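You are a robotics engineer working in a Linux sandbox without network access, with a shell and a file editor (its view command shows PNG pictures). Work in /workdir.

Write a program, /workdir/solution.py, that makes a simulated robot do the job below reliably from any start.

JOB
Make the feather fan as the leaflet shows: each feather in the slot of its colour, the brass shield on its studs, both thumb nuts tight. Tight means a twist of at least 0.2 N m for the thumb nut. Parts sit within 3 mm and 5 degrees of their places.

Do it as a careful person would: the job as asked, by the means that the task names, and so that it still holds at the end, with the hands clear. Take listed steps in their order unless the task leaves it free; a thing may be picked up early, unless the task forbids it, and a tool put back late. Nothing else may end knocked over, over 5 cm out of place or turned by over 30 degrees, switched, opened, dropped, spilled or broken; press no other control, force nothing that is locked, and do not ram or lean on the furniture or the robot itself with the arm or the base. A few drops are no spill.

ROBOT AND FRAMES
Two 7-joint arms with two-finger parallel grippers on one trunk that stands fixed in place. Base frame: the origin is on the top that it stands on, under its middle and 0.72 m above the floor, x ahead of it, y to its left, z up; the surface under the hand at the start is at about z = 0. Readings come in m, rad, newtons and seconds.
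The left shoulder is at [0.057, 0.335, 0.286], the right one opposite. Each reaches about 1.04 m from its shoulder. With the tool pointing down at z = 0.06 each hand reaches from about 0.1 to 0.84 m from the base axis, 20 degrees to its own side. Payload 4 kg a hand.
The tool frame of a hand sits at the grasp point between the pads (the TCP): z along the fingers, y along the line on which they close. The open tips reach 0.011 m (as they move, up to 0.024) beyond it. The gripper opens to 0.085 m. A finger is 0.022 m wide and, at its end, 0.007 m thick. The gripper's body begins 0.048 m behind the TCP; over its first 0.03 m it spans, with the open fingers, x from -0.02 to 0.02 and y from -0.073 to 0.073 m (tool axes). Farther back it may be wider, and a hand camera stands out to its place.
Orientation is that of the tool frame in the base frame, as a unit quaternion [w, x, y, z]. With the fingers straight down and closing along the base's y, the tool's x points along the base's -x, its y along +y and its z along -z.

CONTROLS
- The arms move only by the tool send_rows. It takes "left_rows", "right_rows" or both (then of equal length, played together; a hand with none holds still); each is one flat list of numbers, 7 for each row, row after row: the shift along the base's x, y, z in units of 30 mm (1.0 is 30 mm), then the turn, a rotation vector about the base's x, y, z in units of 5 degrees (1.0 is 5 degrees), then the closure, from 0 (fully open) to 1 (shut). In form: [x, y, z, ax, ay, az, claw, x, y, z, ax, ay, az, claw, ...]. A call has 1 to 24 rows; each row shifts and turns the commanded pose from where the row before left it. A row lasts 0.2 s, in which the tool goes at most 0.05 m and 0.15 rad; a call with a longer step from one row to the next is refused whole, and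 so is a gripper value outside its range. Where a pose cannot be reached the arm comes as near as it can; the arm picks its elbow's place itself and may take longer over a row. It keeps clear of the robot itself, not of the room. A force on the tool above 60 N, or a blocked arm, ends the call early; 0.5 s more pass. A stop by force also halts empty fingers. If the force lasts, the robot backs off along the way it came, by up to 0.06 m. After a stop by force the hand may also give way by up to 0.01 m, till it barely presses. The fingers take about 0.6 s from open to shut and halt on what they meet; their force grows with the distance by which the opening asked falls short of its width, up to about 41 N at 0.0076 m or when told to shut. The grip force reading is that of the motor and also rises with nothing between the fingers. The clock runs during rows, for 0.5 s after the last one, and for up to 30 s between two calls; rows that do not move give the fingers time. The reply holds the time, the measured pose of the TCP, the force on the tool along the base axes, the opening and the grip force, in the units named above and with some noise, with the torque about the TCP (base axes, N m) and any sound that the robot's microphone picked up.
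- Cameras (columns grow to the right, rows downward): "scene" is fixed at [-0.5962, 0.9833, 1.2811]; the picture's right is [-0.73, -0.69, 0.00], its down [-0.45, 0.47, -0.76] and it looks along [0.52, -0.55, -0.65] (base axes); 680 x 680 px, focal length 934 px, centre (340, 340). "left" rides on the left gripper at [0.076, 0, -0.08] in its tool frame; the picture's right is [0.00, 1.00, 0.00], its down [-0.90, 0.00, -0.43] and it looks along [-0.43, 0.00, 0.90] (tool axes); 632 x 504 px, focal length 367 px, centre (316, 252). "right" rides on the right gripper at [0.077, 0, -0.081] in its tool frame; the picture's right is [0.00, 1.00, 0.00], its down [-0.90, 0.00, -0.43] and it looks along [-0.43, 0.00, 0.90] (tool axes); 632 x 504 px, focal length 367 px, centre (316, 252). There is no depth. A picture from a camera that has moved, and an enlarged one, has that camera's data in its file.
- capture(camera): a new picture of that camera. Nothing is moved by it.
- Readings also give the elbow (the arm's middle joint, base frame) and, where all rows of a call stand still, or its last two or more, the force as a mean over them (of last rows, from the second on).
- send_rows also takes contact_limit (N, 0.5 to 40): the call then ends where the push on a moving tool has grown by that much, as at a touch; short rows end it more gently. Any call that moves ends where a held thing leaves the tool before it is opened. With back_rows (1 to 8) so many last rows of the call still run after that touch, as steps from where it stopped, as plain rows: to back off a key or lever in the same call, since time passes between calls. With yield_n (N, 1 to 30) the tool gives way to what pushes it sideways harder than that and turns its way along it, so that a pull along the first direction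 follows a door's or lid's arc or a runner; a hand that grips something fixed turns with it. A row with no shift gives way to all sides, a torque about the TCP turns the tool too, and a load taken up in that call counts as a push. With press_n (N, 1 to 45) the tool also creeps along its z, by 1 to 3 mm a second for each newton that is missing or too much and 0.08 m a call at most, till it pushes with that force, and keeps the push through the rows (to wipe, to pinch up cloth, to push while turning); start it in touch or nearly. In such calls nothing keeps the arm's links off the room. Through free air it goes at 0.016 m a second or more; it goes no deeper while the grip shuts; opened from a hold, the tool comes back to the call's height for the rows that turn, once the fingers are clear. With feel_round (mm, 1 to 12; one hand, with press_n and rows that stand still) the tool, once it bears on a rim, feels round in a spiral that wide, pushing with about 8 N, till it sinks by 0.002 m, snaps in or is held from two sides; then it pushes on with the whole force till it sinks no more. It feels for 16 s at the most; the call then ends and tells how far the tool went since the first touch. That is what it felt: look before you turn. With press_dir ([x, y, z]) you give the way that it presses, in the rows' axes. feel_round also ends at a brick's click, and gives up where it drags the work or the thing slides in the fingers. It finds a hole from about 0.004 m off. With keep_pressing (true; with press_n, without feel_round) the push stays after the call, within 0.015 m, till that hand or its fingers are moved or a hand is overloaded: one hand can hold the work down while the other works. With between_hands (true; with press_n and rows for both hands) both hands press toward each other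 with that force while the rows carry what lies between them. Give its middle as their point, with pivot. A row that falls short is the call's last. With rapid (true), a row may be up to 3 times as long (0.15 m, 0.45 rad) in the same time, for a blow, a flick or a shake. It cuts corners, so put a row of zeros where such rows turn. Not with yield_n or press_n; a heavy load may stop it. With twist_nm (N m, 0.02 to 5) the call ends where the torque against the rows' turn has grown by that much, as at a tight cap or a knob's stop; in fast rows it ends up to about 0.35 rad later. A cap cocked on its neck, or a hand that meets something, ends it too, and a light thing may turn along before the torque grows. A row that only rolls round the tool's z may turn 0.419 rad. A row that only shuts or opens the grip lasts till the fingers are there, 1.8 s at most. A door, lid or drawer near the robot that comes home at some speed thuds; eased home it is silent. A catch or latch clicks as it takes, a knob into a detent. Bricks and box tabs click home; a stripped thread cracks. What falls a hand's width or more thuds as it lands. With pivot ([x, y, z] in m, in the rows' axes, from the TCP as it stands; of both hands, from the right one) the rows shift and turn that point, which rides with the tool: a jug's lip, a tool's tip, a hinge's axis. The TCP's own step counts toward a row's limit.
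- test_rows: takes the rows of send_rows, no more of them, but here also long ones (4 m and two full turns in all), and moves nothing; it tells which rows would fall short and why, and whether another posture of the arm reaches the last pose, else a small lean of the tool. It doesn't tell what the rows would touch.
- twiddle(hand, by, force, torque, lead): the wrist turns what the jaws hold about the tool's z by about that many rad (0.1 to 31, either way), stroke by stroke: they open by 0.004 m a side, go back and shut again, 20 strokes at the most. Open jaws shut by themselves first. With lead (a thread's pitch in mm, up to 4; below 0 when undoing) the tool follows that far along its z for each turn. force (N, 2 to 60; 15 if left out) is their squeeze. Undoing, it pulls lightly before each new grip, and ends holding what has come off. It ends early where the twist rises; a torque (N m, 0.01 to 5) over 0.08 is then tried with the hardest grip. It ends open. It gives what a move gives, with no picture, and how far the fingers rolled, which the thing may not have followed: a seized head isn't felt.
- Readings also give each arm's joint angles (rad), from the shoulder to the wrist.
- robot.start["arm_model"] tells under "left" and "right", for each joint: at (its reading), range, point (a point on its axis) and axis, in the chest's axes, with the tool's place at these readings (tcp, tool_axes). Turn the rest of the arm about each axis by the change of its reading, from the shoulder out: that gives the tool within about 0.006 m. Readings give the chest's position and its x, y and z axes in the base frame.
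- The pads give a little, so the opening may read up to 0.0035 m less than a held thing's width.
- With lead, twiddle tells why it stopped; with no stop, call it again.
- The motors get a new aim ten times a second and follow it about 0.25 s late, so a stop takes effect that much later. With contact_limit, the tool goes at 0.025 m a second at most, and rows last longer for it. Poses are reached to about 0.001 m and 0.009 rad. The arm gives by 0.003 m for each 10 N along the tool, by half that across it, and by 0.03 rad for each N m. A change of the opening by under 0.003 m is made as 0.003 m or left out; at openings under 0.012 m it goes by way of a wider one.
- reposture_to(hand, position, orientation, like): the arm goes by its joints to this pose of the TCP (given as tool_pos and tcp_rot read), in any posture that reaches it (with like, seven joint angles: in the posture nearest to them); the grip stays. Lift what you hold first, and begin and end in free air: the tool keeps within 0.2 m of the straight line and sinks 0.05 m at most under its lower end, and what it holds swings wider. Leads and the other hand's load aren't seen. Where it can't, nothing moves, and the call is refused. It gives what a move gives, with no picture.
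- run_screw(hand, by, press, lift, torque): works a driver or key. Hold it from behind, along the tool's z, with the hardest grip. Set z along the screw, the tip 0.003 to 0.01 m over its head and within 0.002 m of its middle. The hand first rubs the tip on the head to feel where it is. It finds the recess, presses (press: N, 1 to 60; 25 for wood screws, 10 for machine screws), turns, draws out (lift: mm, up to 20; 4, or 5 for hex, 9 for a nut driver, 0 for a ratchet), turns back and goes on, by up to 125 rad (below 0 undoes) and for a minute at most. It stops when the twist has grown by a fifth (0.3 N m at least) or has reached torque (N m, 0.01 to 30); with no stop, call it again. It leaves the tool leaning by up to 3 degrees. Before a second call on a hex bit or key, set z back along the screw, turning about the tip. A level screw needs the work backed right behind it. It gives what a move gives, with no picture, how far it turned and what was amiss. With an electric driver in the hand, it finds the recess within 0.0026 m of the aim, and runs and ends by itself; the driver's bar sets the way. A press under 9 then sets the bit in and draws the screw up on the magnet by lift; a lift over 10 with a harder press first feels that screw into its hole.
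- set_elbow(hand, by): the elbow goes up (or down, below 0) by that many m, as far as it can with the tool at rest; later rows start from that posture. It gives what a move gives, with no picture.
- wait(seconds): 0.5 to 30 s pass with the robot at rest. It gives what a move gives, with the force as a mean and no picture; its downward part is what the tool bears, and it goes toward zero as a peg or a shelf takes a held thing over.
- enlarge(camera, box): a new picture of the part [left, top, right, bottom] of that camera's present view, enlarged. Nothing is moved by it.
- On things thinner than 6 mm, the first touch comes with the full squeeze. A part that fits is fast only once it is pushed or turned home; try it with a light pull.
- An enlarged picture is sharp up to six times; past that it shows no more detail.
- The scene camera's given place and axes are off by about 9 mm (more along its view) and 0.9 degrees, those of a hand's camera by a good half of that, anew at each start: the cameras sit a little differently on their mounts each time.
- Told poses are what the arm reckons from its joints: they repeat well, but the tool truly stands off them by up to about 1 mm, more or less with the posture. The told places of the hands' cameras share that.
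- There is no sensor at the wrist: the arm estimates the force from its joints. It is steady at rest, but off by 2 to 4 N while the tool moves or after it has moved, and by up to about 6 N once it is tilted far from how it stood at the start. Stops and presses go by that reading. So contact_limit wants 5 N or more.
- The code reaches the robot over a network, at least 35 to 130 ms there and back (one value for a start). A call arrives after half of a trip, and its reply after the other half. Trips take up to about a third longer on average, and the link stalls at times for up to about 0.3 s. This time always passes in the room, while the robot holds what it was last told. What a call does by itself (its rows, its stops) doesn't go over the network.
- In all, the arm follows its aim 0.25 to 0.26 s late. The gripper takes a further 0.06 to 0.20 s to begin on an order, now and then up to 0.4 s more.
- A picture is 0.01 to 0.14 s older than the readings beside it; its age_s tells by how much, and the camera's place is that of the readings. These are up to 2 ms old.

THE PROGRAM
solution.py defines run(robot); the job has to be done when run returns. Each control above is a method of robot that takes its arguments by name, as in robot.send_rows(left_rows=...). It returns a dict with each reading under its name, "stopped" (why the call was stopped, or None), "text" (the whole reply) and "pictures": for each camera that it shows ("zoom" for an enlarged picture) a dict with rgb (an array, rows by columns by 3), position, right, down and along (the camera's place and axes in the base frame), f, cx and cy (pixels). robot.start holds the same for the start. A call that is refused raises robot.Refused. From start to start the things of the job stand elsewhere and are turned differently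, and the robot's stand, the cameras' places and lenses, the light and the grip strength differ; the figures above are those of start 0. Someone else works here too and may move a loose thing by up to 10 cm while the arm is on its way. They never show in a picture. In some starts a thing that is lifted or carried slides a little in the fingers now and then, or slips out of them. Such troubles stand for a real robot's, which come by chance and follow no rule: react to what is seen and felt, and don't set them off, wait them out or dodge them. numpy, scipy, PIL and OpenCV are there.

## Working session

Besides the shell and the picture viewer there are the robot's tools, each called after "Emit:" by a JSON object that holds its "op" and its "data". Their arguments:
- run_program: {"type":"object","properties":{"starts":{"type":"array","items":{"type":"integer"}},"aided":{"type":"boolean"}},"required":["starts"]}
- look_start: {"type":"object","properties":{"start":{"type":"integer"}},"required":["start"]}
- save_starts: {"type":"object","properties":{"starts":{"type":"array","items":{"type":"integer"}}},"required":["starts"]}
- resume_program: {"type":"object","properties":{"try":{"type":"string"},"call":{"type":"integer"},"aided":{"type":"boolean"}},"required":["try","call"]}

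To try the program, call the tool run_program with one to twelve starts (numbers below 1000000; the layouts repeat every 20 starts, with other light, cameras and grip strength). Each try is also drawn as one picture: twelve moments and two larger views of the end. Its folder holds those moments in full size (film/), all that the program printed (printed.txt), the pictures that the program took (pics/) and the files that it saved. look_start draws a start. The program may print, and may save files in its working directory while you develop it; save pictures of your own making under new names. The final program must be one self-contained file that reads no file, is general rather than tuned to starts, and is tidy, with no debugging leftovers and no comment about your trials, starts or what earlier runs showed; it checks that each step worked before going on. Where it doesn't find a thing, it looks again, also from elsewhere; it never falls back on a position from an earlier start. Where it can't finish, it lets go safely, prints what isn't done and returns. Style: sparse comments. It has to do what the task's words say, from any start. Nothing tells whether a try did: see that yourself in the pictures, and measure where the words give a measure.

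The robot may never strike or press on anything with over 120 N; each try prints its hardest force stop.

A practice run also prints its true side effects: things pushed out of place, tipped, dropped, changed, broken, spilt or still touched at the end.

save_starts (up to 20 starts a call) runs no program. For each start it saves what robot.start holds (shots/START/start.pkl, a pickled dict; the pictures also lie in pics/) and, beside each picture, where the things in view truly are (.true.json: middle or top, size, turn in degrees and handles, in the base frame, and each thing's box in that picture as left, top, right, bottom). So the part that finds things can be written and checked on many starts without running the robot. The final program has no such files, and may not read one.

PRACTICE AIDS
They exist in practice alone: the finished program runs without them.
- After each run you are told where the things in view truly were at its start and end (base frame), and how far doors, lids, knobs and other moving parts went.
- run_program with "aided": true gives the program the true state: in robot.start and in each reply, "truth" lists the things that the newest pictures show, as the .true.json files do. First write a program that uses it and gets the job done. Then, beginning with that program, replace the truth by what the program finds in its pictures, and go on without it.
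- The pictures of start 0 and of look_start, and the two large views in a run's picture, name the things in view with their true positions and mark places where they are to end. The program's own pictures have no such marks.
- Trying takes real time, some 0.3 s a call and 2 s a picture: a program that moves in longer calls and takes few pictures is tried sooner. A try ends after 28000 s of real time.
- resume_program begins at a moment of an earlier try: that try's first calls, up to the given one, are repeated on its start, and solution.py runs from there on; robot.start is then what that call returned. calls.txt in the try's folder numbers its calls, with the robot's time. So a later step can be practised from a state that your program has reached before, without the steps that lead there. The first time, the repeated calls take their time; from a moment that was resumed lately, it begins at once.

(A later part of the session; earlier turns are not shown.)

```bash
cd /workdir/dev; sed -n 276,460p j1.py
```

```text
            offset = far * np.sign(first_miss) * ahead + aside * np.cross(Z, ahead)
            tool = lambda u: seat @ shift(*offset + u * Z) @ inv(load.pose)
            rig.glide(hand, tool(TANG + .006), step=.012)
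            self.sight_tang(hand, colour, gripped)
            if socket.colour and hand_gap(feather_path(seat, inv(load.pose))[1:], .012, self.world(), BOARD).min() < -.0035:
                raise Mishap(f'the {colour} feather has turned too far in the fingers')
            seat = self.sight_socket(hand, colour, socket)
            rig.glide(hand, tool(TANG + .003))
            entered = rig.glide(hand, tool(TANG - .007), step=.0012, contact_limit=10)
            if entered:
                rig.glide(hand, tool(-.003), step=.003, contact_limit=9)
                if height() > .002:
                    self.rock(hand, seat)
                    rig.move(hand, -(height() + .003) * seat[:3, 2], step=.003, contact_limit=15)
                if height() < .003:
                    return seat
            # A tip that touches early lies farther along the camera's line of sight than it seemed.
            first_miss = first_miss or TANG - .001 - height()
            rig.move(hand, (TANG + .005 - height()) * seat[:3, 2])
            if entered:
                gripped = self.sight_tang(hand, colour, gripped, (-.001, -.006))
        raise Mishap(f'the {colour} feather does not go in')

    def rock(self, hand, seat):
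        """Frees a jammed tang by leaning to and fro about the slot's mouth under a light push."""
        tool, mouth = self.rig.pose(hand), shift(*seat[:3, 3])
        leans = [mouth @ turn(tool[:3, 1], angle) @ inv(mouth) @ tool for angle in (3.5, -3.5, 2, 0)]
        self.rig.glide(hand, *leans, step=.0007, press_n=9, press_dir=(-seat[:3, 2]).tolist())

    def sight_tang(self, hand, colour, gripped, slides=(.002, .007)):
        """Finds how the feather sits between the fingers; it may have slid and turned since it sat as gripped."""
        tool, look = self.rig.pose(hand), TANG_FACES + 2 * [COLLAR[colour]]
        picture = self.cameras.take(hand, apply(self.held(hand), -.003 * Z), .075, masks=2)
        fit = lambda pose, spread=(1.2, 1, 1.2, 1.5, 2.5, 1.5): align([picture], look, pose, spread, tool @ PADS)
        slips = [fit(tool @ PADS @ turn(Y, lean) @ inv(PADS) @ gripped @ shift(z=-slide), (2, 1, 2, 2, 4, 2))
                 for lean, slide in product((-7, 0, 7, 14), slides)]
        (steady, seen), (slipped, better) = fit(tool @ gripped), fit(best_of(slips)[0])
        self.rig.load[hand].pose = inv(tool) @ (slipped if better > seen + .13 else steady)
        return self.rig.load[hand].pose

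    def sight_socket(self, hand, colour, socket):
        picture = self.look(hand, socket.pose[:3, 3], .11)
        picture.hide(FEATHERS[colour].look, self.held(hand))
        if socket.colour:
            starts = self.foot, align([picture], DOTS, self.foot, (3, 3, 1, 0, 0, 0))[0]
            foot, seen = best_of(align([picture], ARCH_MARKS, T, (1, 1, .6, 0, 0, 0)) for T in starts)
            seat = foot @ inv(self.foot) @ socket.pose
        else:
            seat, seen = align([picture], HOLE_MARKS, find_hole([picture], socket.pose), (.6, .6, .5, 0, 0, 0))
        if seen < .15:
            raise Mishap('the slot is not where it was')
        return seat

    def recover(self, colour):
        """Finds a feather that is in none of the known places and brings it nearer to its slot, if it can."""
        tried = []
        for pictures, area in self.searches():
            fit = lambda T: align(pictures, FEATHERS[colour].look, T, (3, 3, 3, 3, 3, 12), T @ shift(z=.03))
            empty = [s for s in self.holes + self.slots if not s.holds]
            for score, T in find_standing(pictures, area, colour) if len(self.holes) < len(self.slots) else ():
                if score > .6 and all(norm(T[:3, 3] - hole.pose[:3, 3]) > .03 for hole in self.holes):
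                    empty.append(Socket(frame(self.holes[0].pose[:3, :3], T[:3, 3])))
            leads = [fit(T) for score, T in find_in_sockets(pictures, empty, colour) if score > .4]
            for hidden, within in (([], area), (FOOT_BULK, np.minimum(area, (self.far() - .1, np.inf)))):
                found = find_feather([picture.hide(hidden, self.foot) for picture in pictures], within, colour)
                fits = [fit(T) for score, T in found if score > .5 and T[0, 3] < self.far() - .02]
                leads += sorted(fits, key=lambda fit: -fit[1])[:2]
            for pose, seen in sorted(leads, key=lambda fit: -fit[1]):
                middle = apply(pose, .05 * Z)
                if seen > .15 and all(norm(middle - other) > .03 for other in tried):
                    tried.append(middle)
                    if (pose := self.examine(colour, pose, empty)) is not None:
                        return self.adopt(colour, pose, empty) or self.redraw(colour, pose) or self.pick_up(colour, pose)
        raise Mishap(f'a {colour} feather is not to be found')

    def close_views(self, point, size):
        places = [(point, *view, .32) for view in ((0, -22), (-60, 5), (60, 5), (0, 10), (-120, 0), (120, 0))]
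        return list(islice(self.views(HANDS[int(point[1] < 0)], places, size), 3))

    def examine(self, colour, pose, sockets):
        """The feather's pose from close by, or None if what was seen is no such feather."""
        middle = apply(pose, .05 * Z)
        pictures = self.close_views(middle, .3)
        if len(pictures) < 2:
            return None
        found = find_feather(pictures, around(middle, .1), colour)[:4] + find_in_sockets(pictures, sockets, colour)
        starts = [T @ turn(Z, roll) for T in [pose] + [T for _, T in found] for roll in range(0, 180, 30)]
        pose, seen = pin_down(pictures, feather_probes(colour), FEATHERS[colour].look, starts, (3, 3, 3, 3, 3, 6))
        # Marble and paper can pass for a white feather.
        sure = seen + rate(pictures, feather_probes(colour), [pose])[0] / 4 > (.6 if colour == 'white' else .43)
        return pose @ turn(Z, 180 * (pose[0, 0] < 0)) if sure else None

    def adopt(self, colour, pose, sockets):
        """Takes note of a feather that stands well in a socket where it may be."""
        for socket in sockets:
            off = inv(socket.feather_pose()) @ pose
            if socket.colour in (None, colour) and off.diagonal().min() > .97 and norm(off[:3, 3]) < .006:
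                if off[2, 3] < (.0007 if socket.colour else .003):
                    socket.holds = colour
                    self.holes += [socket] * (socket not in self.holes + self.slots)
                    return True
        return False

    def open_sockets(self, colour):
        sockets = self.holes + [s for s in [self.bound_for] if s and s.colour == colour]
        return [socket for socket in sockets if not socket.holds]

    def redraw(self, colour, pose):
        """Takes a feather that stands askew like one that stands in a socket."""
        if pose[2, 2] < .5:
            return False
        stray = Socket(pose, colour, holds=colour)
        planner, filled = Planner(self.rig, self.fixed(), self.parked), {s: s.holds for s in self.standing() + [stray]}
        ways = [(*planner.best_grasp(stray, target, filled), target) for target in self.open_sockets(colour)]
        _, way, target = min(ways, key=lambda way: way[0] - bool(way[2].colour), default=(0, None, None))
        if way:
            self.slots.append(stray)
            try:
                self.transfer(stray, target, way[0], feather_grasp(*way[1]))
            finally:
                self.slots.pop()
        return bool(way)

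    def pinches(self, pose, sockets, world, floor):
        """Ways to take a lying feather, with their merits; only one held by the middle of its collar can go in a socket."""
        for along, width, tilts in PINCHES:
            ways = []
            for tilt, heading, hand in product(tilts, range(0, 360, 15), HANDS):
                grasp = shift(z=along) @ low_grasp(heading, tilt)
                grade = (pose @ grasp)[2, 2] < -.3 and self.grade(hand, approach(pose @ grasp), width + .006, world, floor)
                if grade > .1:
                    ways.append((.3 * grade, hand, grasp, width, None, np.eye(4)))
                    for socket, flip in product(sockets if tilt <= 45 and not along else (), (np.eye(4), turn(Z, 180))):
                        both = min(grade, self.grade(hand, feather_path(socket.pose, flip @ grasp), RELEASE_OPENING, world))
                        if both > .1:
                            ways.append((both + .3 * grade - .2 * bool(socket.colour), hand, grasp, width, socket, flip))
                        if both == grade:
                            break
            yield from ways
            if any(way[0] > .18 for way in ways):
                return

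    def pick_up(self, colour, pose):
        """Takes a lying feather to an empty socket or, if no grasp serves for both, to a better place to lie."""
        rig, world = self.rig, self.world()
        floor = BOARD if apply(pose, .015 * Z)[2] > BOARD + .002 else 0
        ways = list(self.pinches(pose, self.open_sockets(colour) if abs(pose[2, 1]) < .4 else [], world, floor))
        if not ways:
            return self.push(pose, world, floor)
        _, hand, grasp, width, socket, flip = max(ways, key=lambda way: way[0] + .05 * rig.random.random())
        self.go(hand, approach(pose @ grasp), GRASP_OPENING)
        picture = self.look(hand, apply(pose, .02 * Z), .12)
        pose, _ = align([picture], FEATHERS[colour].look, pose, (1.5, 1.5, 1.5, 1, 1, 2), pose @ shift(z=.03))
        off, near, home = approach(pose @ grasp)
        rig.glide(hand, near, step=.01, opening=width + .0075)
        if not rig.reach_for(hand, home):
            rig.move(hand, .001 * Z)
        rig.seize(hand, FEATHERS[colour]._replace(width=width), pose @ inv(flip), flip @ grasp)
        rig.move(hand, .07 * Z)
        if socket:
            self.deliver(hand, colour, socket, flip @ grasp)
        else:
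            rig.load[hand].shelved = True
            self.let_go()
        return True

    def push(self, pose, world, floor):
        """Slides a feather's collar into the open with the shut fingertips, if they can come down behind it."""
        rig, stem, ways = self.rig, placed(pose, STEM), []
        room = lambda part, move: ball_gap([part[:, :3] + move + .01 * Z], part[:, 3], world)[0]
        futile = [way for place, way in self.pushes if norm(place - pose[:3, 3]) < .006]
        for heading, length, aside in product(range(0, 360, 15), (.02, .035, .05, .07), (-.007, 0, .007)):
            plough = shift(*apply(pose, .015 * Z)) @ turn(Z, heading) @ shift(y=aside)
            move = length * plough[:3, 0]
            gain = min(.022, room(stem[:4], move)) - room(stem[:4], 0)
            if gain > .003 and min(room(stem, t * move) for t in (.25, .5, .75, 1)) > min(0, room(stem, 0)) - .002:
                x, y, _, radius = placed(inv(plough), stem).T
                start = plough @ shift((x - radius)[np.abs(y) < .011 + radius].min() - .009, 0, -.001)
                # A push toward the tang is the steadier one: the vane trails behind.
                merit = gain - .1 * length - .3 * abs(aside) - .004 * pose[:3, 2] @ unit(move) + .004 * rig.random.random()
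                merit -= .03 * sum(way @ unit(move) > .7 for way in futile)
                ways.append((merit, start, move + .003 * unit(move)))
        leans = [np.eye(4)] + [turn(axis, angle) for axis in (X, Y) for angle in (-22, 22)]
        for (_, start, move), lean, side, hand in product(sorted(ways, key=lambda way: -way[0]), leans, (-90, 90), HANDS):
            low = start @ lean @ pointing(side, 0) @ shift(z=-fingertip(0))
```

```bash
cd /workdir/dev; cat k1.py
```

```text
"""Builds the feather fan: the long row, the short row, the shield, the two thumb nuts."""
from collections import Counter, namedtuple
from functools import cache
from heapq import heappop, heappush
from itertools import combinations_with_replacement, count, islice, product

import cv2
import numpy as np
from scipy.ndimage import gaussian_filter1d
from scipy.optimize import least_squares
from scipy.sparse.csgraph import shortest_path
from scipy.spatial import ConvexHull
from scipy.spatial.distance import cdist
from scipy.spatial.transform import Rotation as Rot

HANDS = ('left', 'right')
OTHER = {'left': 'right', 'right': 'left'}
SIDE = {'left': 1, 'right': -1}
X, Y, Z = np.eye(3)
inv = np.linalg.inv
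norm = np.linalg.norm


class Mishap(Exception):
    """A step did not work."""


class NoWay(Mishap):
    """An arm cannot get to a pose."""


# ---- geometry

def unit(v):
    return v / norm(v, axis=-1, keepdims=True)


def frame(R=np.eye(3), p=(0, 0, 0)):
    T = np.eye(4)
    T[:3, :3], T[:3, 3] = R, p
    return T


def shift(x=0., y=0., z=0.):
    return frame(p=(x, y, z))


def turn(axis, deg):
    return frame(Rot.from_rotvec(np.radians(deg) * axis).as_matrix())


def nudge(v):
    return frame(Rot.from_rotvec(v[3:6]).as_matrix(), v[:3])


def apply(T, points):
    return np.asarray(points) @ T[:3, :3].T + T[:3, 3]


def level(T, height):
    return shift(*T[:2, 3], height) @ turn(Z, np.degrees(np.arctan2(T[1, 0], T[0, 0])))


def pointing(heading, tilt):
    """Tool leaning by tilt from the vertical, its fingers toward heading, its camera underneath."""
    return turn(Z, heading) @ turn(Y, 180 - tilt)


def balls(points, radius):
    points = np.reshape(points, (-1, 3))
    return np.c_[points, np.broadcast_to(radius, len(points))]


def rod(a, b, radius, n):
    return balls(np.linspace(a, b, n), radius)


def slab(xs, ys, top, radius):
    axes = [np.linspace(a + radius, b - radius, int((b - a) / radius / 1.4) + 1) for a, b in (xs, ys)]
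    return balls(np.stack(np.meshgrid(*axes, top - radius), -1), radius)


def placed(T, shape):
    return np.c_[apply(T, shape[:, :3]), shape[:, 3]]


def ball_gap(centres, radii, shape):
    """Least distance, up to 5 cm, between each set of balls and a shape."""
    gaps, radii = [], np.reshape(radii, (-1, 1))
    for points in centres:
        low, high = (points - radii).min(0) - .05, (points + radii).max(0) + .05
        near = shape[((shape[:, :3] + shape[:, 3:] > low) & (shape[:, :3] - shape[:, 3:] < high)).all(1)]
        gaps.append((cdist(points, near[:, :3]) - near[:, 3] - radii).min(initial=.05))
    return np.array(gaps)


# ---- the robot's body

MAST = np.vstack([rod((0, 0, .03), (0, 0, .09), .055, 2), rod((-.07, 0, .1), (.09, 0, .1), .035, 6),
                  rod((0, 0, .09), (-.144, 0, .715), .028, 20), rod((-.144, 0, .715), (-.14, 0, .87), .035, 5),
                  rod((-.14, 0, .87), (0, 0, .83), .07, 4)])
LINK_RADII = np.repeat([.05, .052, .048, .045], [6, 12, 10, 4])
HAND_BALLS = np.array([[0, 0, -.02, .07], [.02, 0, -.08, .09], [.02, 0, -.14, .09]])
CAMERA = frame(np.c_[Y, unit(np.array([-.9, 0, -.43])), unit(np.array([-.43, 0, .9]))], (.076, 0, -.08))


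def fingertip(opening):
    return np.sqrt(.0575 ** 2 - (opening / 2 - .0055) ** 2) - .033


def hand_boxes(opening):
    h, tip = opening / 2, fingertip(opening)
    finger = [(.011, h, h + .0065, tip - .006, tip),
              (.011, h, h + .013, tip - .0375, tip - .006),
              (.0135, h, h + .022, tip - .046, tip - .0375),
              (.0195, max(0, h - .012), h + .032, tip - .064, tip - .046),
              (.0195, 0, max(.052, h + .031), tip - .078, tip - .064),
              (.0195, 0, max(.063, h + .028), -.095, tip - .078)]
    boxes = [(-x, x, *sorted((s * a, s * b)), c, d) for x, a, b, c, d in finger for s in (-1, 1)]
    boxes += [(-.0375, .0375, -.0425, .0425, -.15, -.075), (-.055, -.03, -.02, .02, -.125, -.083),
              (.03, .1, -.047, .047, -.125, -.078), (-.045, .085, -.05, .05, -.185, -.125)]
    return np.reshape(boxes, (-1, 3, 2))


def hand_gap(T, opening, shape, floor):
    """Least distance between the hand, at each of the poses T, and a set of balls."""
    boxes = hand_boxes(opening)
    middle, half = boxes.mean(2), np.diff(boxes)[..., 0] / 2
    T = np.reshape(T, (-1, 4, 4))
    local = (shape[:, :3] - T[:, None, :3, 3]) @ T[:, :3, :3]
    i, j = np.nonzero((np.abs(local - [.02, 0, -.08]) - shape[:, 3:] < [.11, .105, .135]).all(2))
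    d = np.abs(local[i, j, None] - middle) - half
    d = norm(np.maximum(d, 0), axis=2) + np.minimum(d.max(2), 0)
    gap = (T[:, 2, :3] @ middle.T - np.abs(T[:, 2, :3]) @ half.T).min(1) + T[:, 2, 3] - floor
    np.minimum.at(gap, i, d.min(1) - shape[j, 3])
    return np.minimum(gap, .03)


class Arm:
    """Kinematics of one arm, for many postures at once."""

    def __init__(self, start, hand):
        model, chest = start['arm_model'][hand], np.array(start['chest position'])
        self.at, self.axis = np.array(model['at']), unit(np.array(model['axis']))
        self.low, self.high = np.array(model['range']).T
        self.point = np.array(model['point']) + chest
        self.tool = frame(Rot.from_matrix(np.array(model['tool_axes']).T).as_matrix(), model['tcp'] + chest)
        self.cross = np.array([np.cross(np.eye(3), a) for a in self.axis])
        self.seeds = np.random.default_rng(0).uniform(self.low, self.high, (96, 7)) * [1, .5, 1, 1, 1, .8, 1]

    def forward(self, q):
        d = (np.atleast_2d(q) - self.at)[..., None, None]
        turns = np.eye(3) + np.sin(d) * self.cross + (1 - np.cos(d)) * (self.cross @ self.cross)
        T = np.tile(np.eye(4), (len(d), 1, 1))
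        points, axes = np.empty((2, len(d), 7, 3))
        R, t = T[:, :3, :3], T[:, :3, 3]
        for i in range(7):
            points[:, i], axes[:, i] = R @ self.point[i] + t, R @ self.axis[i]
            R = R @ turns[:, i]
            t = points[:, i] - R @ self.point[i]
        T[:, :3, :3], T[:, :3, 3] = R, t
        T = T @ self.tool
        return T, points, np.concatenate([np.cross(axes, T[:, None, :3, 3] - points), .3 * axes], 2)

    def inverse(self, goal, q, steps=20):
        q = np.array(np.atleast_2d(q), float)
        for _ in range(steps):
            T, _, J = self.forward(q)
            spin = Rot.from_matrix(goal[..., :3, :3] @ T[:, :3, :3].transpose(0, 2, 1)).as_rotvec()
            error = np.c_[goal[..., :3, 3] - T[:, :3, 3], .3 * spin]
            good = norm(error, axis=1) < 1e-4
            if good.all():
                break
            dq = (J @ np.linalg.solve(J.transpose(0, 2, 1) @ J + 1e-4 * np.eye(6), error[..., None]))[..., 0]
            q += dq * np.minimum(1, .6 / (np.abs(dq).max(1, keepdims=True) + 1e-9))
        return q, good

    def ease(self, q):
        """1 where every joint is far enough from its stops for the arm to follow rows calmly."""
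        slack = np.minimum(q - self.low, self.high - q)
        return (slack / [.4, .4, .4, .12, .4, .3, .4]).min(-1)

    def agility(self, q):
        return np.linalg.svd(self.forward(q)[2], compute_uv=False)[:, -1] / .06

    def links(self, q):
        T, points, _ = self.forward(q)
        shoulder, elbow, wrist = points[:, 1], points[:, 3], points[:, 5]
        flange = T[:, :3, 3] - .19 * T[:, :3, 2]
        spans = [(shoulder * [1, 1, 0], shoulder, 6), (shoulder, elbow, 12), (elbow, wrist, 10), (wrist, flange, 4)]
        return T, np.concatenate([np.linspace(a, b, n + 1, axis=1)[:, 1:] for a, b, n in spans], 1)


class Load:
    """What a hand holds, with its pose in the tool frame."""

    def __init__(self, part, pose, width):
        self.part, self.shape, self.pose, self.width, self.shelved = part, part.shape, pose, width, False


class Rig:
    """Both arms, with what they hold."""

    def __init__(self, robot):
        self.robot, self.state = robot, robot.start
        self.arms = {h: Arm(robot.start, h) for h in HANDS}
        self.asked = {h: self.opening(h) for h in HANDS}
        self.load = dict.fromkeys(HANDS)
        self.aim, self.setbacks = None, []
        self.random = np.random.default_rng(0)

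    def joints(self, hand):
        return np.array(self.state[hand + '_joint angles'])

    def pose(self, hand):
        w, x, y, z = self.state[hand + '_tcp_rot']
        return frame(Rot.from_quat([x, y, z, w]).as_matrix(), self.state[hand + '_tool_pos'])

    def opening(self, hand):
        return self.state[hand + '_opening']

    def body(self, hand, q):
        T, links = self.arms[hand].links(q)
        return np.vstack([balls(links[0], LINK_RADII), [[*links[0, 5], .065]], placed(T[0], HAND_BALLS)])

    def link_gap(self, links, world):
        """links: for each posture, one or more sets of the balls that make up the arm."""
        links = links[..., 8:, :].reshape(len(links), -1, 3)
        radii = np.resize(LINK_RADII[8:], links.shape[1])
        room = np.minimum(links - [-.35, -.9, 0], [.9, .9, 1.4] - links).min(2) - radii
        return np.minimum(ball_gap(links, radii, world), room.min(1)) - .01

    def postures(self, hand, path, world):
        """Postures at the first pose of a path, for each a grade (1 if it follows the path with ease) and where its
        links pass. A path that has gone wrong more than once grades lower, so that another one gets its turn."""
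        arm, none = self.arms[hand], (np.zeros((0, 7)), np.zeros(0), None)
        spans = [norm(apply(T, [0, 0, -.31]) - arm.point[1]) for T in path]
        if min(spans) < .245 or max(spans) > .73:
            return none
        q, good = arm.inverse(path[0], np.vstack([arm.seeds, self.joints(hand)]))
        q = (q + np.pi) % (2 * np.pi) - np.pi
        q = first = q[good & (arm.ease(q) > .1)]
        if not len(q):
            return none
        grade, links = np.ones(len(q)), []
        for T in path:
            q, good = arm.inverse(T, q, 8)
            grade = np.min([grade, good, arm.ease(q), arm.agility(q)], 0)
            links.append(arm.links(q)[1])
        links = np.stack(links, 1)
        grade = np.minimum(grade, self.link_gap(links, world) / .015)
        failures = sum(h == hand and norm((T - path[0]) * [1, 1, 1, 8]) < .16 for h, T in self.setbacks)
        return first[grade > 0], grade[grade > 0] * .6 ** max(0, failures - 1), links[grade > 0]

    def route(self, hand, goal, world):
        """Postures that lead to the goal on straight lines of the joints."""
        arm, start, load = self.arms[hand], self.joints(hand), self.load[hand]
        near = np.vstack([world, self.body(hand, start)[:6]])

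        def gaps(q):
            T, links = arm.links(q)
            gap = np.minimum(hand_gap(T, self.opening(hand), near, BOARD), self.link_gap(links, world))
            if load:
                held = apply(load.pose, load.shape[:, :3]) @ T[:, :3, :3].transpose(0, 2, 1) + T[:, None, :3, 3]
                gap = np.min([gap, ball_gap(held, load.shape[:, 3], near), held[..., 2].min(1) - BOARD], 0)
            return gap, T[:, :3, 3]

        end_gaps, ends = gaps([start, goal])

        def free(q):
            gap, p = gaps(q)
            need = (end_gaps - .003 + .1 * norm(p[:, None] - ends, axis=2)).min(1)
            return gap > np.minimum(need, load.part.berth if load else .022), p

        def passable(a, b, stray):
            for n in (7, int(np.abs(b - a) @ [.7, .7, .5, .5, .35, .35, .1] / .02) + 3):
                ok, p = free(np.linspace(a, b, n))
                line = np.linspace(p[0], p[-1], n)
                if not ok.all() or norm(p - line, axis=1).max() > stray or p[:, 2].min() < line[:, 2].min() - .04:
                    return False
            return True

        if passable(start, goal, .05 if load else .15):
            return [goal]
        for spread, stray in ((.1, .04), (.25, .05), (.5, .08), (.9, .15)):
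            t = np.clip(self.random.uniform(-.1, 1.1, (200, 1)), 0, 1)
            via = start + t * (goal - start) + self.random.normal(0, spread, (200, 7)) * self.random.random((200, 1))
            T = arm.forward(via)[0]
            T[:, :3, 3] = ends[0] + t * (ends[1] - ends[0]) + self.random.normal(0, stray / 2, (200, 3))
            T[:, 2, 3] += self.random.uniform(0, .2, 200)
            via = arm.inverse(T, via, 5)[0]
            nodes = np.vstack([start, goal, via[(arm.ease(via) > .1) & (arm.agility(via) > .4) & free(via)[0]]])
            p = arm.forward(nodes)[0][:, :3, 3]
            cost = np.abs(nodes[:, None] - nodes).max(2) + 4 * norm(p[:, None] - p, axis=2) + .3
            tested = set()
            for _ in range(150):
                before = shortest_path(cost, indices=0, return_predecessors=True)[1]
                if before[1] < 0:
                    break
                way = [1]
                while way[0]:
                    way.insert(0, before[way[0]])
                for edge in zip(way, way[1:]):
                    if edge not in tested and not passable(*nodes[list(edge)], stray if load else .15):
                        cost[edge] = cost[edge[::-1]] = 0
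                        break
                    tested.add(edge)
                else:
                    return nodes[way[1:]]
        return None

    def take_up(self, hand, goals, world):
        """Brings the arm into the first of the postures to which it finds a way."""
        world = np.vstack([world, self.body(OTHER[hand], self.joints(OTHER[hand]))])
        routes = (self.route(hand, goal, world) for goal in goals)
        return any(route is not None and all(self.reposture(hand, via) for via in route) for route in routes)

    def travel(self, hand, path, world, then=None):
        """Brings the tool to the first pose of a path, in a posture that suits it and the path that comes next."""
        beside = np.vstack([world, self.body(OTHER[hand], self.joints(OTHER[hand]))])
        self.aim = hand, path[0]
        q, grade, _ = self.postures(hand, path, beside)
        if len(q):
            merit = 3 * grade + 2 * self.arms[hand].forward(q)[1][:, 3, 2] - .1 * np.abs(q[:, [0, 2]]).sum(1)
            merit -= (.6 if self.load[hand] else .25) * np.abs(q - self.joints(hand)).max(1)
            later, grade, _ = self.postures(hand, then, beside) if then else ((), (), ())
            if len(later):
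                merit += (3 * grade - .6 * np.abs(q[:, None] - later).max(2)).max(1)
            q = q[np.argsort(-merit)[:5]]
        if not self.take_up(hand, q, world):
            raise NoWay(f'the {hand} arm finds no way to {np.round(path[0][:3, 3], 2)}')

    def reposture(self, hand, q, splits=2):
        T = self.arms[hand].forward(q)[0][0]
        x, y, z, w = Rot.from_matrix(T[:3, :3]).as_quat().tolist()
        try:
            self.take_in(self.robot.reposture_to(hand=hand, position=T[:3, 3].tolist(), orientation=[w, x, y, z],
                                                 like=q.tolist()))
        except self.robot.Refused:
            return splits > 0 and all(self.reposture(hand, via, splits - 1) for via in ((self.joints(hand) + q) / 2, q))
        if self.state['stopped']:
            raise Mishap(f'the {hand} arm was stopped on its way')
        return norm(self.pose(hand)[:3, 3] - T[:3, 3]) < .01

    def take_in(self, reply):
        self.state = reply
        for hand, load in self.load.items():
            if load and abs(self.opening(hand) - load.width) > .0018:
                load.width = self.opening(hand)
                raise Mishap(f'the {load.part.name} slipped in the {hand} hand')

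    def send(self, hand, rows, **options):
        claw = np.clip(1 - self.asked[hand] / .085, 0, 1)
        for i in range(0, len(rows), 24):
            flat = [float(v) for row in rows[i:i + 24] for v in (*row, claw)]
            self.take_in(self.robot.send_rows(**{hand + '_rows': flat}, **options))
            if self.state['stopped']:
                return False
        return True

    def glide(self, hand, *poses, step=.015, opening=None, **options):
        """Sets the opening, then goes on straight lines through the poses; False if the move was stopped."""
        rows, here = [], self.pose(hand)
        if opening is not None:
            self.asked[hand], rows = opening, [np.zeros(6)]
        for T in poses:
            move, spin = T[:3, 3] - here[:3, 3], Rot.from_matrix(T[:3, :3] @ here[:3, :3].T).as_rotvec()
            n = int(max(norm(move) / step, norm(spin) / .145)) + 1
            rows += [np.r_[move / .03, spin / np.radians(5)] / n] * n
            here = T
        return self.send(hand, rows, **options)

    def reach_for(self, hand, goal):
        """Creeps toward the goal; False if it touches first. The force reading wavers, so a touch has to be felt twice."""
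        return any(self.glide(hand, goal, step=.0015, contact_limit=limit) for limit in (6, 7))

    def open(self, hand, opening):
        self.load[hand] = None
        if self.asked[hand] != opening:
            self.glide(hand, opening=opening)

    def seize(self, hand, part, pose, grasp):
        if norm((pose @ grasp - self.pose(hand))[:3, 3]) > .005:
            raise Mishap(f'the {hand} hand does not get to the {part.name}')
        self.glide(hand, opening=0)
        if abs(self.opening(hand) - part.width) > .002:
            raise Mishap(f'the {hand} hand missed the {part.name}')
        self.load[hand] = Load(part, inv(self.pose(hand)) @ pose, self.opening(hand))

    def move(self, hand, by, step=.008, **options):
        return self.glide(hand, shift(*by) @ self.pose(hand), step=step, **options)
```

```bash
cd /workdir/dev; cat w1.py v1.py
```

```text
# ---- the parts, in metres; a feather's frame lies where its tang enters a slot, z along the quill

BOARD, RACK, MARBLE = .009, .0315, .031
ARCH_AXIS, ARCH_RADIUS, TANG = .007, .074, .0205
ROWS = ((.0492, {-40: 'red', -24: 'green', -8: 'brown', 8: 'brown', 24: 'green', 40: 'red'}),
        (.0192, {-32: 'yellow', -16: 'blue', 0: 'white', 16: 'blue', 32: 'yellow'}))
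LENGTH = dict(red=.1545, green=.1545, brown=.1545, yellow=.1095, blue=.1095, white=.1095)
STUDS, STUD_TOP = np.array([[-.038, -.068, MARBLE], [-.038, .068, MARBLE]]), .047
SHIELD_SEAT, NUT_HEIGHT, NUT_SEAT, PITCH = shift(-.032, 0, MARBLE), .013, .0465, .001


def on_arch(x, angle, radius=ARCH_RADIUS):
    return shift(x, 0, ARCH_AXIS) @ turn(X, -angle) @ shift(z=radius)


STEM = np.vstack([rod((0, 0, .008), (0, 0, .023), .006, 4), rod((0, 0, .003 - TANG), (0, 0, 0), .003, 4)])


def feather_shape(colour):
    length, parts = LENGTH[colour], [STEM]
    for z in np.arange(.03, length, .006):
        half = min(.017, .006 + .031 * (z - .028) / (length - .028), .008 + .6 * (length - z)) - .0015
        parts.append(rod((0, -half, z), (0, half, z), .0015, 5))
    return np.vstack(parts)


RACK_SHAPE = slab((-.012, .012), (-.02, .02), 0, .006)
FOOT_SHAPE = np.vstack([slab((-.065, .065), (-.12, .12), MARBLE, .008)]
                       + [placed(on_arch(0, a), rod((.014, 0, -.006), (.054, 0, -.006), .006, 6)) for a in range(-70, 71, 7)]
                       + [rod(s, s + .013 * Z, .003, 4) for s in STUDS])
SHIELD_SHAPE = np.vstack([slab((-.02, .032), (-.082, .082), .003, .0045), rod((0, 0, .005), (0, 0, .012), .009, 2)]
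                         + [placed(turn(X, a), rod((.0305, 0, .02), (.0305, 0, .045), .003, 5)) for a in range(-90, 91, 12)])
NUT_SHAPE = balls([[.0065 * np.cos(a), .0065 * np.sin(a), -.0065] for a in np.arange(6) * np.pi / 3], .0065)


def feather_grasp(heading, tilt, reach=.011):
    """The tool in a feather's frame: the pads hold the collar and pass under the vane."""
    return shift(z=.025) @ pointing(heading, tilt) @ shift(.011, 0, reach - .025)


def low_grasp(heading, tilt):
    """For a lying feather: the fingertips reach only just past its axis."""
    return feather_grasp(heading, tilt, .005 / np.sin(np.radians(tilt)))


def shield_grasp(heading, tilt):
    return shift(z=.006) @ pointing(heading, tilt) @ shift(z=-.0235)


def nut_grasp(heading, tilt, depth=.009):
    return shift(z=-depth) @ pointing(heading, tilt) @ shift(z=-.023)


GRASP_OPENING, RELEASE_OPENING = .02, .0155
# where a lying feather can be pinched: how far from the collar's middle, how thick it is there, at which tilts
PINCHES = ((0, .0117, (30, 38, 45, 60, 90)), (-.01, .0117, (45, 60, 90)), (.009, .0117, (90,)), (-.028, .0062, (60, 90)))
PADS = shift(-.008, 0, .019)
GRASPS = [(heading, tilt) for headings, tilts in (((-15, 15, 165, 195), (30, 25, 35, 22)),
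                                                  ((-105, -75, 75, 105), (35, 30, 42)),
                                                  ((-45, 45, 135, 225), (35, 40, 45)))
          for tilt in tilts for heading in headings]
BRASS_GRASPS = [(side * heading, tilt) for tilt in (8, 0, 16, 28)
                for heading in (15, 30, 45, 60, 0, *range(75, 181, 15)) for side in (-1, 1)]


def feather_path(seat, grasp):
    """Tool poses: standing off, over the slot, in the slot, and drawn back from the collar."""
    return [seat @ shift(z=.035) @ grasp @ shift(z=-.055), seat @ shift(z=TANG + .005) @ grasp, seat @ grasp,
            seat @ grasp @ shift(z=-.028)]


def approach(tool):
    return [shift(z=.06) @ tool @ shift(z=-.04), tool @ shift(z=-.025), tool]


def laid_down(grasp):
    """How a feather is laid on the table from this grasp: nearly level, its vane as flat as the hand allows."""
    heading = np.degrees(np.arctan2(grasp[1, 2], grasp[0, 2]))
    roll = np.clip((heading + 90) % 180 - 90, -45, 45) - heading
    return shift(-.06, 0, .004) @ turn(Y, 75) @ shift(z=TANG) @ turn(Z, roll)


class Socket:
    """A slot of the arch (with its colour and angle) or a hole in a rack."""

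    def __init__(self, pose, colour=None, angle=0, holds=None):
        self.pose, self.colour, self.angle, self.holds = pose, colour, angle, holds

    def feather_pose(self):
        sag = 3.4 * np.sign(self.angle)
        return self.pose @ shift(z=-.01) @ turn(X, -sag) @ shift(z=.01)


# ---- seeing

BINS = 121
# hue, its tolerance, and the least saturation
PAINTS = dict(red=(3, 11, .4), brown=(26, 6, .43), brass=(42, 8, .35), yellow=(51, 9, .35), green=(128, 22, .3),
              blue=(220, 20, .3), wood=(33, 8, .2))


def likeness(rgb, paint):
    hsv = cv2.cvtColor(np.float32(rgb).reshape(1, -1, 3), cv2.COLOR_RGB2HSV).reshape(rgb.shape)
    hue, saturation, value = np.moveaxis(hsv, -1, 0)
    if paint == 'dark':
        return np.clip(1.6 - 7 * value, 0, 1)
    if paint == 'shade':
        return 1 - value
    if paint in ('white', 'grey'):
        return np.clip(1.8 - 6 * saturation, 0, 1) * np.clip(6 * value - .6, 0, 1)
    middle, tolerance, least = PAINTS[paint]
    off = ((hue - middle + 180) % 360 - 180) / tolerance
    like = np.exp(-off ** 4) * np.clip(.5 + 4 * (saturation - least), 0, 1)
    if paint == 'brass':
        glare = np.clip(6 * value - 3.4, 0, 1) * np.clip(3 * value - 2.3 + 8 * (rgb[..., 1] - rgb[..., 2]), 0, 1)
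        return np.maximum(like, glare)
    return like


def colour_cast(rgb):
    pixels = rgb[::4, ::4].reshape(-1, 3).astype(float)
    tint = np.log(pixels[(pixels.min(1) > 30) & (pixels.max(1) < 250)])
    tint -= tint.mean(1, keepdims=True)
    grey = np.zeros(3)
    for reach in (.3, .2, .12, .08, .06, .06):
        grey = np.median(tint[norm(tint - grey, axis=1) < reach], 0)
    return np.exp(grey)


class Solid:
    """A convex piece of a part, or a flat mark on it that is seen from the side it faces."""

    def __init__(self, points, paint=None, facing=None):
        self.points, self.paint, self.facing = np.reshape(points, (-1, 3)), paint, facing
        self.planes = None if facing is not None else np.unique(ConvexHull(self.points).equations.round(7), axis=0)

    def hides(self, eye, points):
        height = self.planes[:, :3] @ eye + self.planes[:, 3] + .0002
        slope = (points - eye) @ self.planes[:, :3].T
        cross = -height / np.where(np.abs(slope) < 1e-12, 1e-12, slope)
        return np.where(slope < 0, cross, 0).max(1) < np.where(slope >= 0, cross, 1).min(1)


def lathe(*profile):
    return np.array([[r * np.cos(a), r * np.sin(a), z] for r, z in profile for a in np.arange(24) * np.pi / 12])


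def ring(radius, z=0., n=8):
    return lathe((radius, z))[::24 // n]


def box(xs, ys, zs):
    return np.array(list(product(xs, ys, zs)))


def mark(T, points, paint):
    return Solid(apply(T, points), paint, T[:3, 2])


def facets(points, paint):
    """A convex solid as its flat faces, so that the creases between them count as edges."""
    return [Solid(points[np.abs(points @ plane[:3] + plane[3]) < 1e-6], paint, plane[:3]) for plane in Solid(points).planes]


class Picture:
    def __init__(self, data, hand, mount, cast):
        self.hand = hand
        rgb = data['rgb'] / cast / 255
        # A burnt-out channel is brighter than it reads.
        rgb = np.where(data['rgb'] > 245, np.maximum(rgb, rgb[..., 1:2] * [1.08, 1, 1]), rgb)
        self.rgb = cv2.GaussianBlur(np.float32(rgb), None, .7)
        self.told = frame(Rot.from_matrix(np.c_[data['right'], data['down'], data['along']]).as_matrix(), data['position'])
        self.pose, self.f, self.centre = self.told @ mount, data['f'], np.array([data['cx'], data['cy']]) - .5
        self.clear = np.pad(np.ones(np.array(self.rgb.shape[:2]) - 6, np.uint8), 3)
        self.maps = {}

    def hide(self, solids, pose):
        for solid in solids:
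            points = apply(pose, solid.points)
            if apply(inv(self.pose), points)[:, 2].min() > .005:
                cv2.fillConvexPoly(self.clear, cv2.convexHull(np.int32(self.project(points).round())), 0)
        self.maps = {}
        return self

    def map(self, paint):
        if paint not in self.maps:
            like = likeness(self.rgb, paint)
            if paint == 'white':
                value = self.rgb.mean(2)
                around = cv2.medianBlur(np.uint8(200 * value), 2 * int(self.f / 9) + 1) / 200
                like = like * np.clip(4 * (value / (around + .02) - 1), 0, 1)
            self.maps[paint] = cv2.GaussianBlur(np.float32(like), None, 1.2) * self.clear
        return self.maps[paint]

    def pixels(self, points):
        u, v = np.moveaxis(self.project(points) + .5, -1, 0)
        return np.clip(v, 0, self.clear.shape[0] - 1).astype(int), np.clip(u, 0, self.clear.shape[1] - 1).astype(int)

    def project(self, points):
        local = (points - self.pose[:3, 3]) @ self.pose[:3, :3]
        return self.f * local[..., :2] / np.maximum(local[..., 2:], 1e-3) + self.centre

    def outline(self, solids, pose):
        """Points on the visible edges of the solids, their outward normals in the picture, and their solids."""
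        eye, found = apply(inv(pose), self.pose[:3, 3]), []
        for index, solid in enumerate(solids):
            if solid.facing is None or unit(eye - solid.points.mean(0)) @ solid.facing > .15:
                pixels = self.project(apply(pose, solid.points))
                hull = cv2.convexHull(np.float32(pixels), returnPoints=False)[:, 0]
                hull = np.r_[hull, hull[0]]
                sides = np.diff(pixels[hull], axis=0)
                way = np.r_[0, np.cumsum(norm(sides, axis=1))]
                n = int(np.clip(way[-1] / 7, 10, 80))
                stops = (np.arange(n) + .5) / n * way[-1]
                points = np.stack([np.interp(stops, way, axis) for axis in solid.points[hull].T], 1)
                normals = unit(sides[np.searchsorted(way, stops) - 1]) @ [[0, -1], [1, 0]]
                found.append(np.c_[points, normals, np.full(n, index)])
        found = np.vstack(found + [np.zeros((0, 6))])
        points = apply(pose, found[:, :3])
        seen = self.clear[self.pixels(points)] > 0
        for index, solid in enumerate(solids):
            if solid.facing is None:
                seen &= ~solid.hides(eye, found[:, :3]) | (found[:, 5] == index)
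        return points[seen], found[seen, 3:5], found[seen, 5].astype(int)

    def edges(self, points, normals, reach, paints):
        """How much like the edge of a thing of that paint each place across the outline looks."""
        across = normals[:, None] * (reach[:, None] * np.linspace(-1, 1, BINS))[..., None]
        line = np.float32(self.project(points)[:, None] + across)
        along = np.float32(normals[:, None, ::-1] * [-1, 1])
        rgb = sum(cv2.remap(self.rgb, line + k * along, None, cv2.INTER_LINEAR, borderMode=cv2.BORDER_REPLICATE)
                  for k in (-3, -1.5, 0, 1.5, 3)) / 5
        smooth = gaussian_filter1d(rgb, 3, axis=1, mode='nearest')
        step = 8 * norm(gaussian_filter1d(rgb, 3, axis=1, order=1, mode='nearest'), axis=2) / (smooth.mean(2) + .15)
        step /= step.max(1, keepdims=True) + .06
        inside = smooth[:, np.maximum(np.arange(BINS) - 9, 0)]
        for paint in set(paints) - {None}:
            step[paints == paint] *= .3 + .7 * likeness(inside[paints == paint], paint)
        return step


def align(pictures, solids, pose, spread, pivot=None, trust=.3):
    """Fits a part's outline to the pictures. spread tells how far it may be off, along and about the axes of
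    the pivot, in mm and degrees. Gives its pose and how well its outline was seen, from 0 to 1."""
    pivot = pose if pivot is None else pivot
    spread = np.array(spread) * np.repeat([.001, np.pi / 180], 3)
    moved = lambda change: pivot @ nudge(change * spread) @ inv(pivot) @ pose
    paints, random = np.array([solid.paint for solid in solids]), np.random.default_rng(0)
    mean, scatter = np.zeros(6), np.eye(6)
    for _ in range(4):
        here, tables, slopes = moved(mean), [], []
        for picture in pictures:
            points, normals, owner = picture.outline(solids, here)
            if len(points):
                steps = [picture.project(apply(moved(mean + d) @ inv(here), points)) for d in .01 * np.eye(6)]
                slope = ((np.array(steps) - picture.project(points)) * normals).sum(2).T * 100
                reach = np.maximum(3 * np.sqrt(((slope @ scatter) * slope).sum(1)), 9)
                tables.append(picture.edges(points, normals, reach, paints[owner]))
                slopes.append(slope / reach[:, None] * (BINS // 2))
        if not tables:
            return pose, 0.
        table, slope, origin = np.pad(np.vstack(tables), ((0, 0), (1, 1))), np.vstack(slopes), mean
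        rows = np.arange(len(table))
        read = lambda change: table[rows, np.clip((change - origin) @ slope.T + BINS / 2 + 1, 0, BINS + 1).astype(int)]
        wide = scatter
        for n in (3000, 600, 400, 300, 300):
            trials = np.vstack([mean, random.multivariate_normal(mean, scatter, n)])
            score = trust * read(trials).sum(1) - (trials ** 2).sum(1) / 2
            best = trials[np.argsort(-score)[:30]]
            mean, scatter = best[:15].mean(0), 1.5 * np.cov(best.T) + .02 * scatter
        scatter = 2 * scatter + .06 * wide
    return moved(mean), read(mean).sum() / (len(rows) + 8)


def best_of(fits):
    return max(fits, key=lambda fit: fit[1], default=(None, 0))


def share(pictures, points, paint):
    """How much of the paint the pictures show at each set of points."""
    pixels = [picture.pixels(points) for picture in pictures]
    shown = sum(picture.map(paint)[at].mean(-1) for picture, at in zip(pictures, pixels))
    return shown / np.maximum(sum(picture.clear[at].mean(-1) for picture, at in zip(pictures, pixels)), min(len(pictures), 1.5))


def rate(pictures, probes, poses):
    """probes: (points, paint, weight) with the paint that a part shows there, or for a weight below 0 does not."""
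    scores = []
    for T in np.array_split(np.float32(poses), len(poses) // 20000 + 1):
        scores.append(sum(weight * share(pictures, points @ T[:, :3, :3].transpose(0, 2, 1) + T[:, None, :3, 3], paint)
                          for points, paint, weight in probes))
    return np.hstack(scores)


def spots(pictures, paint, size, area, heights, n, pitch):
    """The n points of a grid over the area (two corners) that show a patch of the paint, no larger than size."""
    grid = np.stack(np.meshgrid(*[np.arange(a, b, pitch) for a, b in zip(*area)], heights), -1).reshape(-1, 1, 3)
    score = share(pictures, np.float32(grid), paint)
    grid, score = grid[score > .2], score[score > .2]
    return grid[np.argsort(share(pictures, np.float32(grid + ring(size)), paint) - score)[:n], 0]


def spread_out(places, turns, anchor):
    """Poses that have each of the turns and bring the anchor to each of the places."""
    poses = np.tile(np.array(turns), (len(places), 1, 1, 1))
    poses[..., :3, 3] = places[:, None] - poses[..., :3, :3] @ anchor
    return poses.reshape(-1, 4, 4)


def search(pictures, probes, poses, spread, n):
    """The n best places for a part, with their scores, starting from many poses."""
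    random, found = np.random.default_rng(0), []
    spread, middle = np.array(spread) * np.repeat([.001, np.pi / 180], 3), probes[0][0].mean(0)
    ends = np.c_[probes[0][0][[0, -1]], np.ones(2)].T
    apart = lambda a, b: norm((a - b)[..., :3, :] @ ends, axis=-2).max(-1) > .015
    poses = poses[np.argsort(-rate(pictures, probes, poses))] if len(poses) else poses
    while len(poses) and len(found) < 2 * n + 4:
        best, poses = poses[0], poses[apart(poses, poses[0])]
        for scale in .8 ** np.arange(8):
            change = random.normal(0, scale * spread, (200, 6)) * (np.arange(200) > 0)[:, None]
            trials = np.tile(np.eye(4), (200, 1, 1))
            trials[:, :3, :3] = Rot.from_rotvec(change[:, 3:]).as_matrix()
            trials[:, :3, 3] = change[:, :3] + middle - trials[:, :3, :3] @ middle
            scores = rate(pictures, probes, best @ trials)
            best = best @ trials[scores.argmax()]
        found.append((scores.max(), best))
    found.sort(key=lambda entry: -entry[0])
    return [(score, T) for i, (score, T) in enumerate(found) if all(apart(T, better) for _, better in found[:i])][:n]


def pin_down(pictures, probes, solids, starts, spread):
    """The best fit of a part's outline that is reached from any of several rough poses."""
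    fits = []
    for start in starts:
        pose = search(pictures, probes, start[None], 1.5 * np.array(spread), 1)[0][1]
        for scale in (1, .5):
            pose, seen = align(pictures, solids, pose, scale * np.array(spread), pose @ shift(*probes[0][0].mean(0) / 2))
        fits.append((pose, seen))
    return best_of(fits)
```

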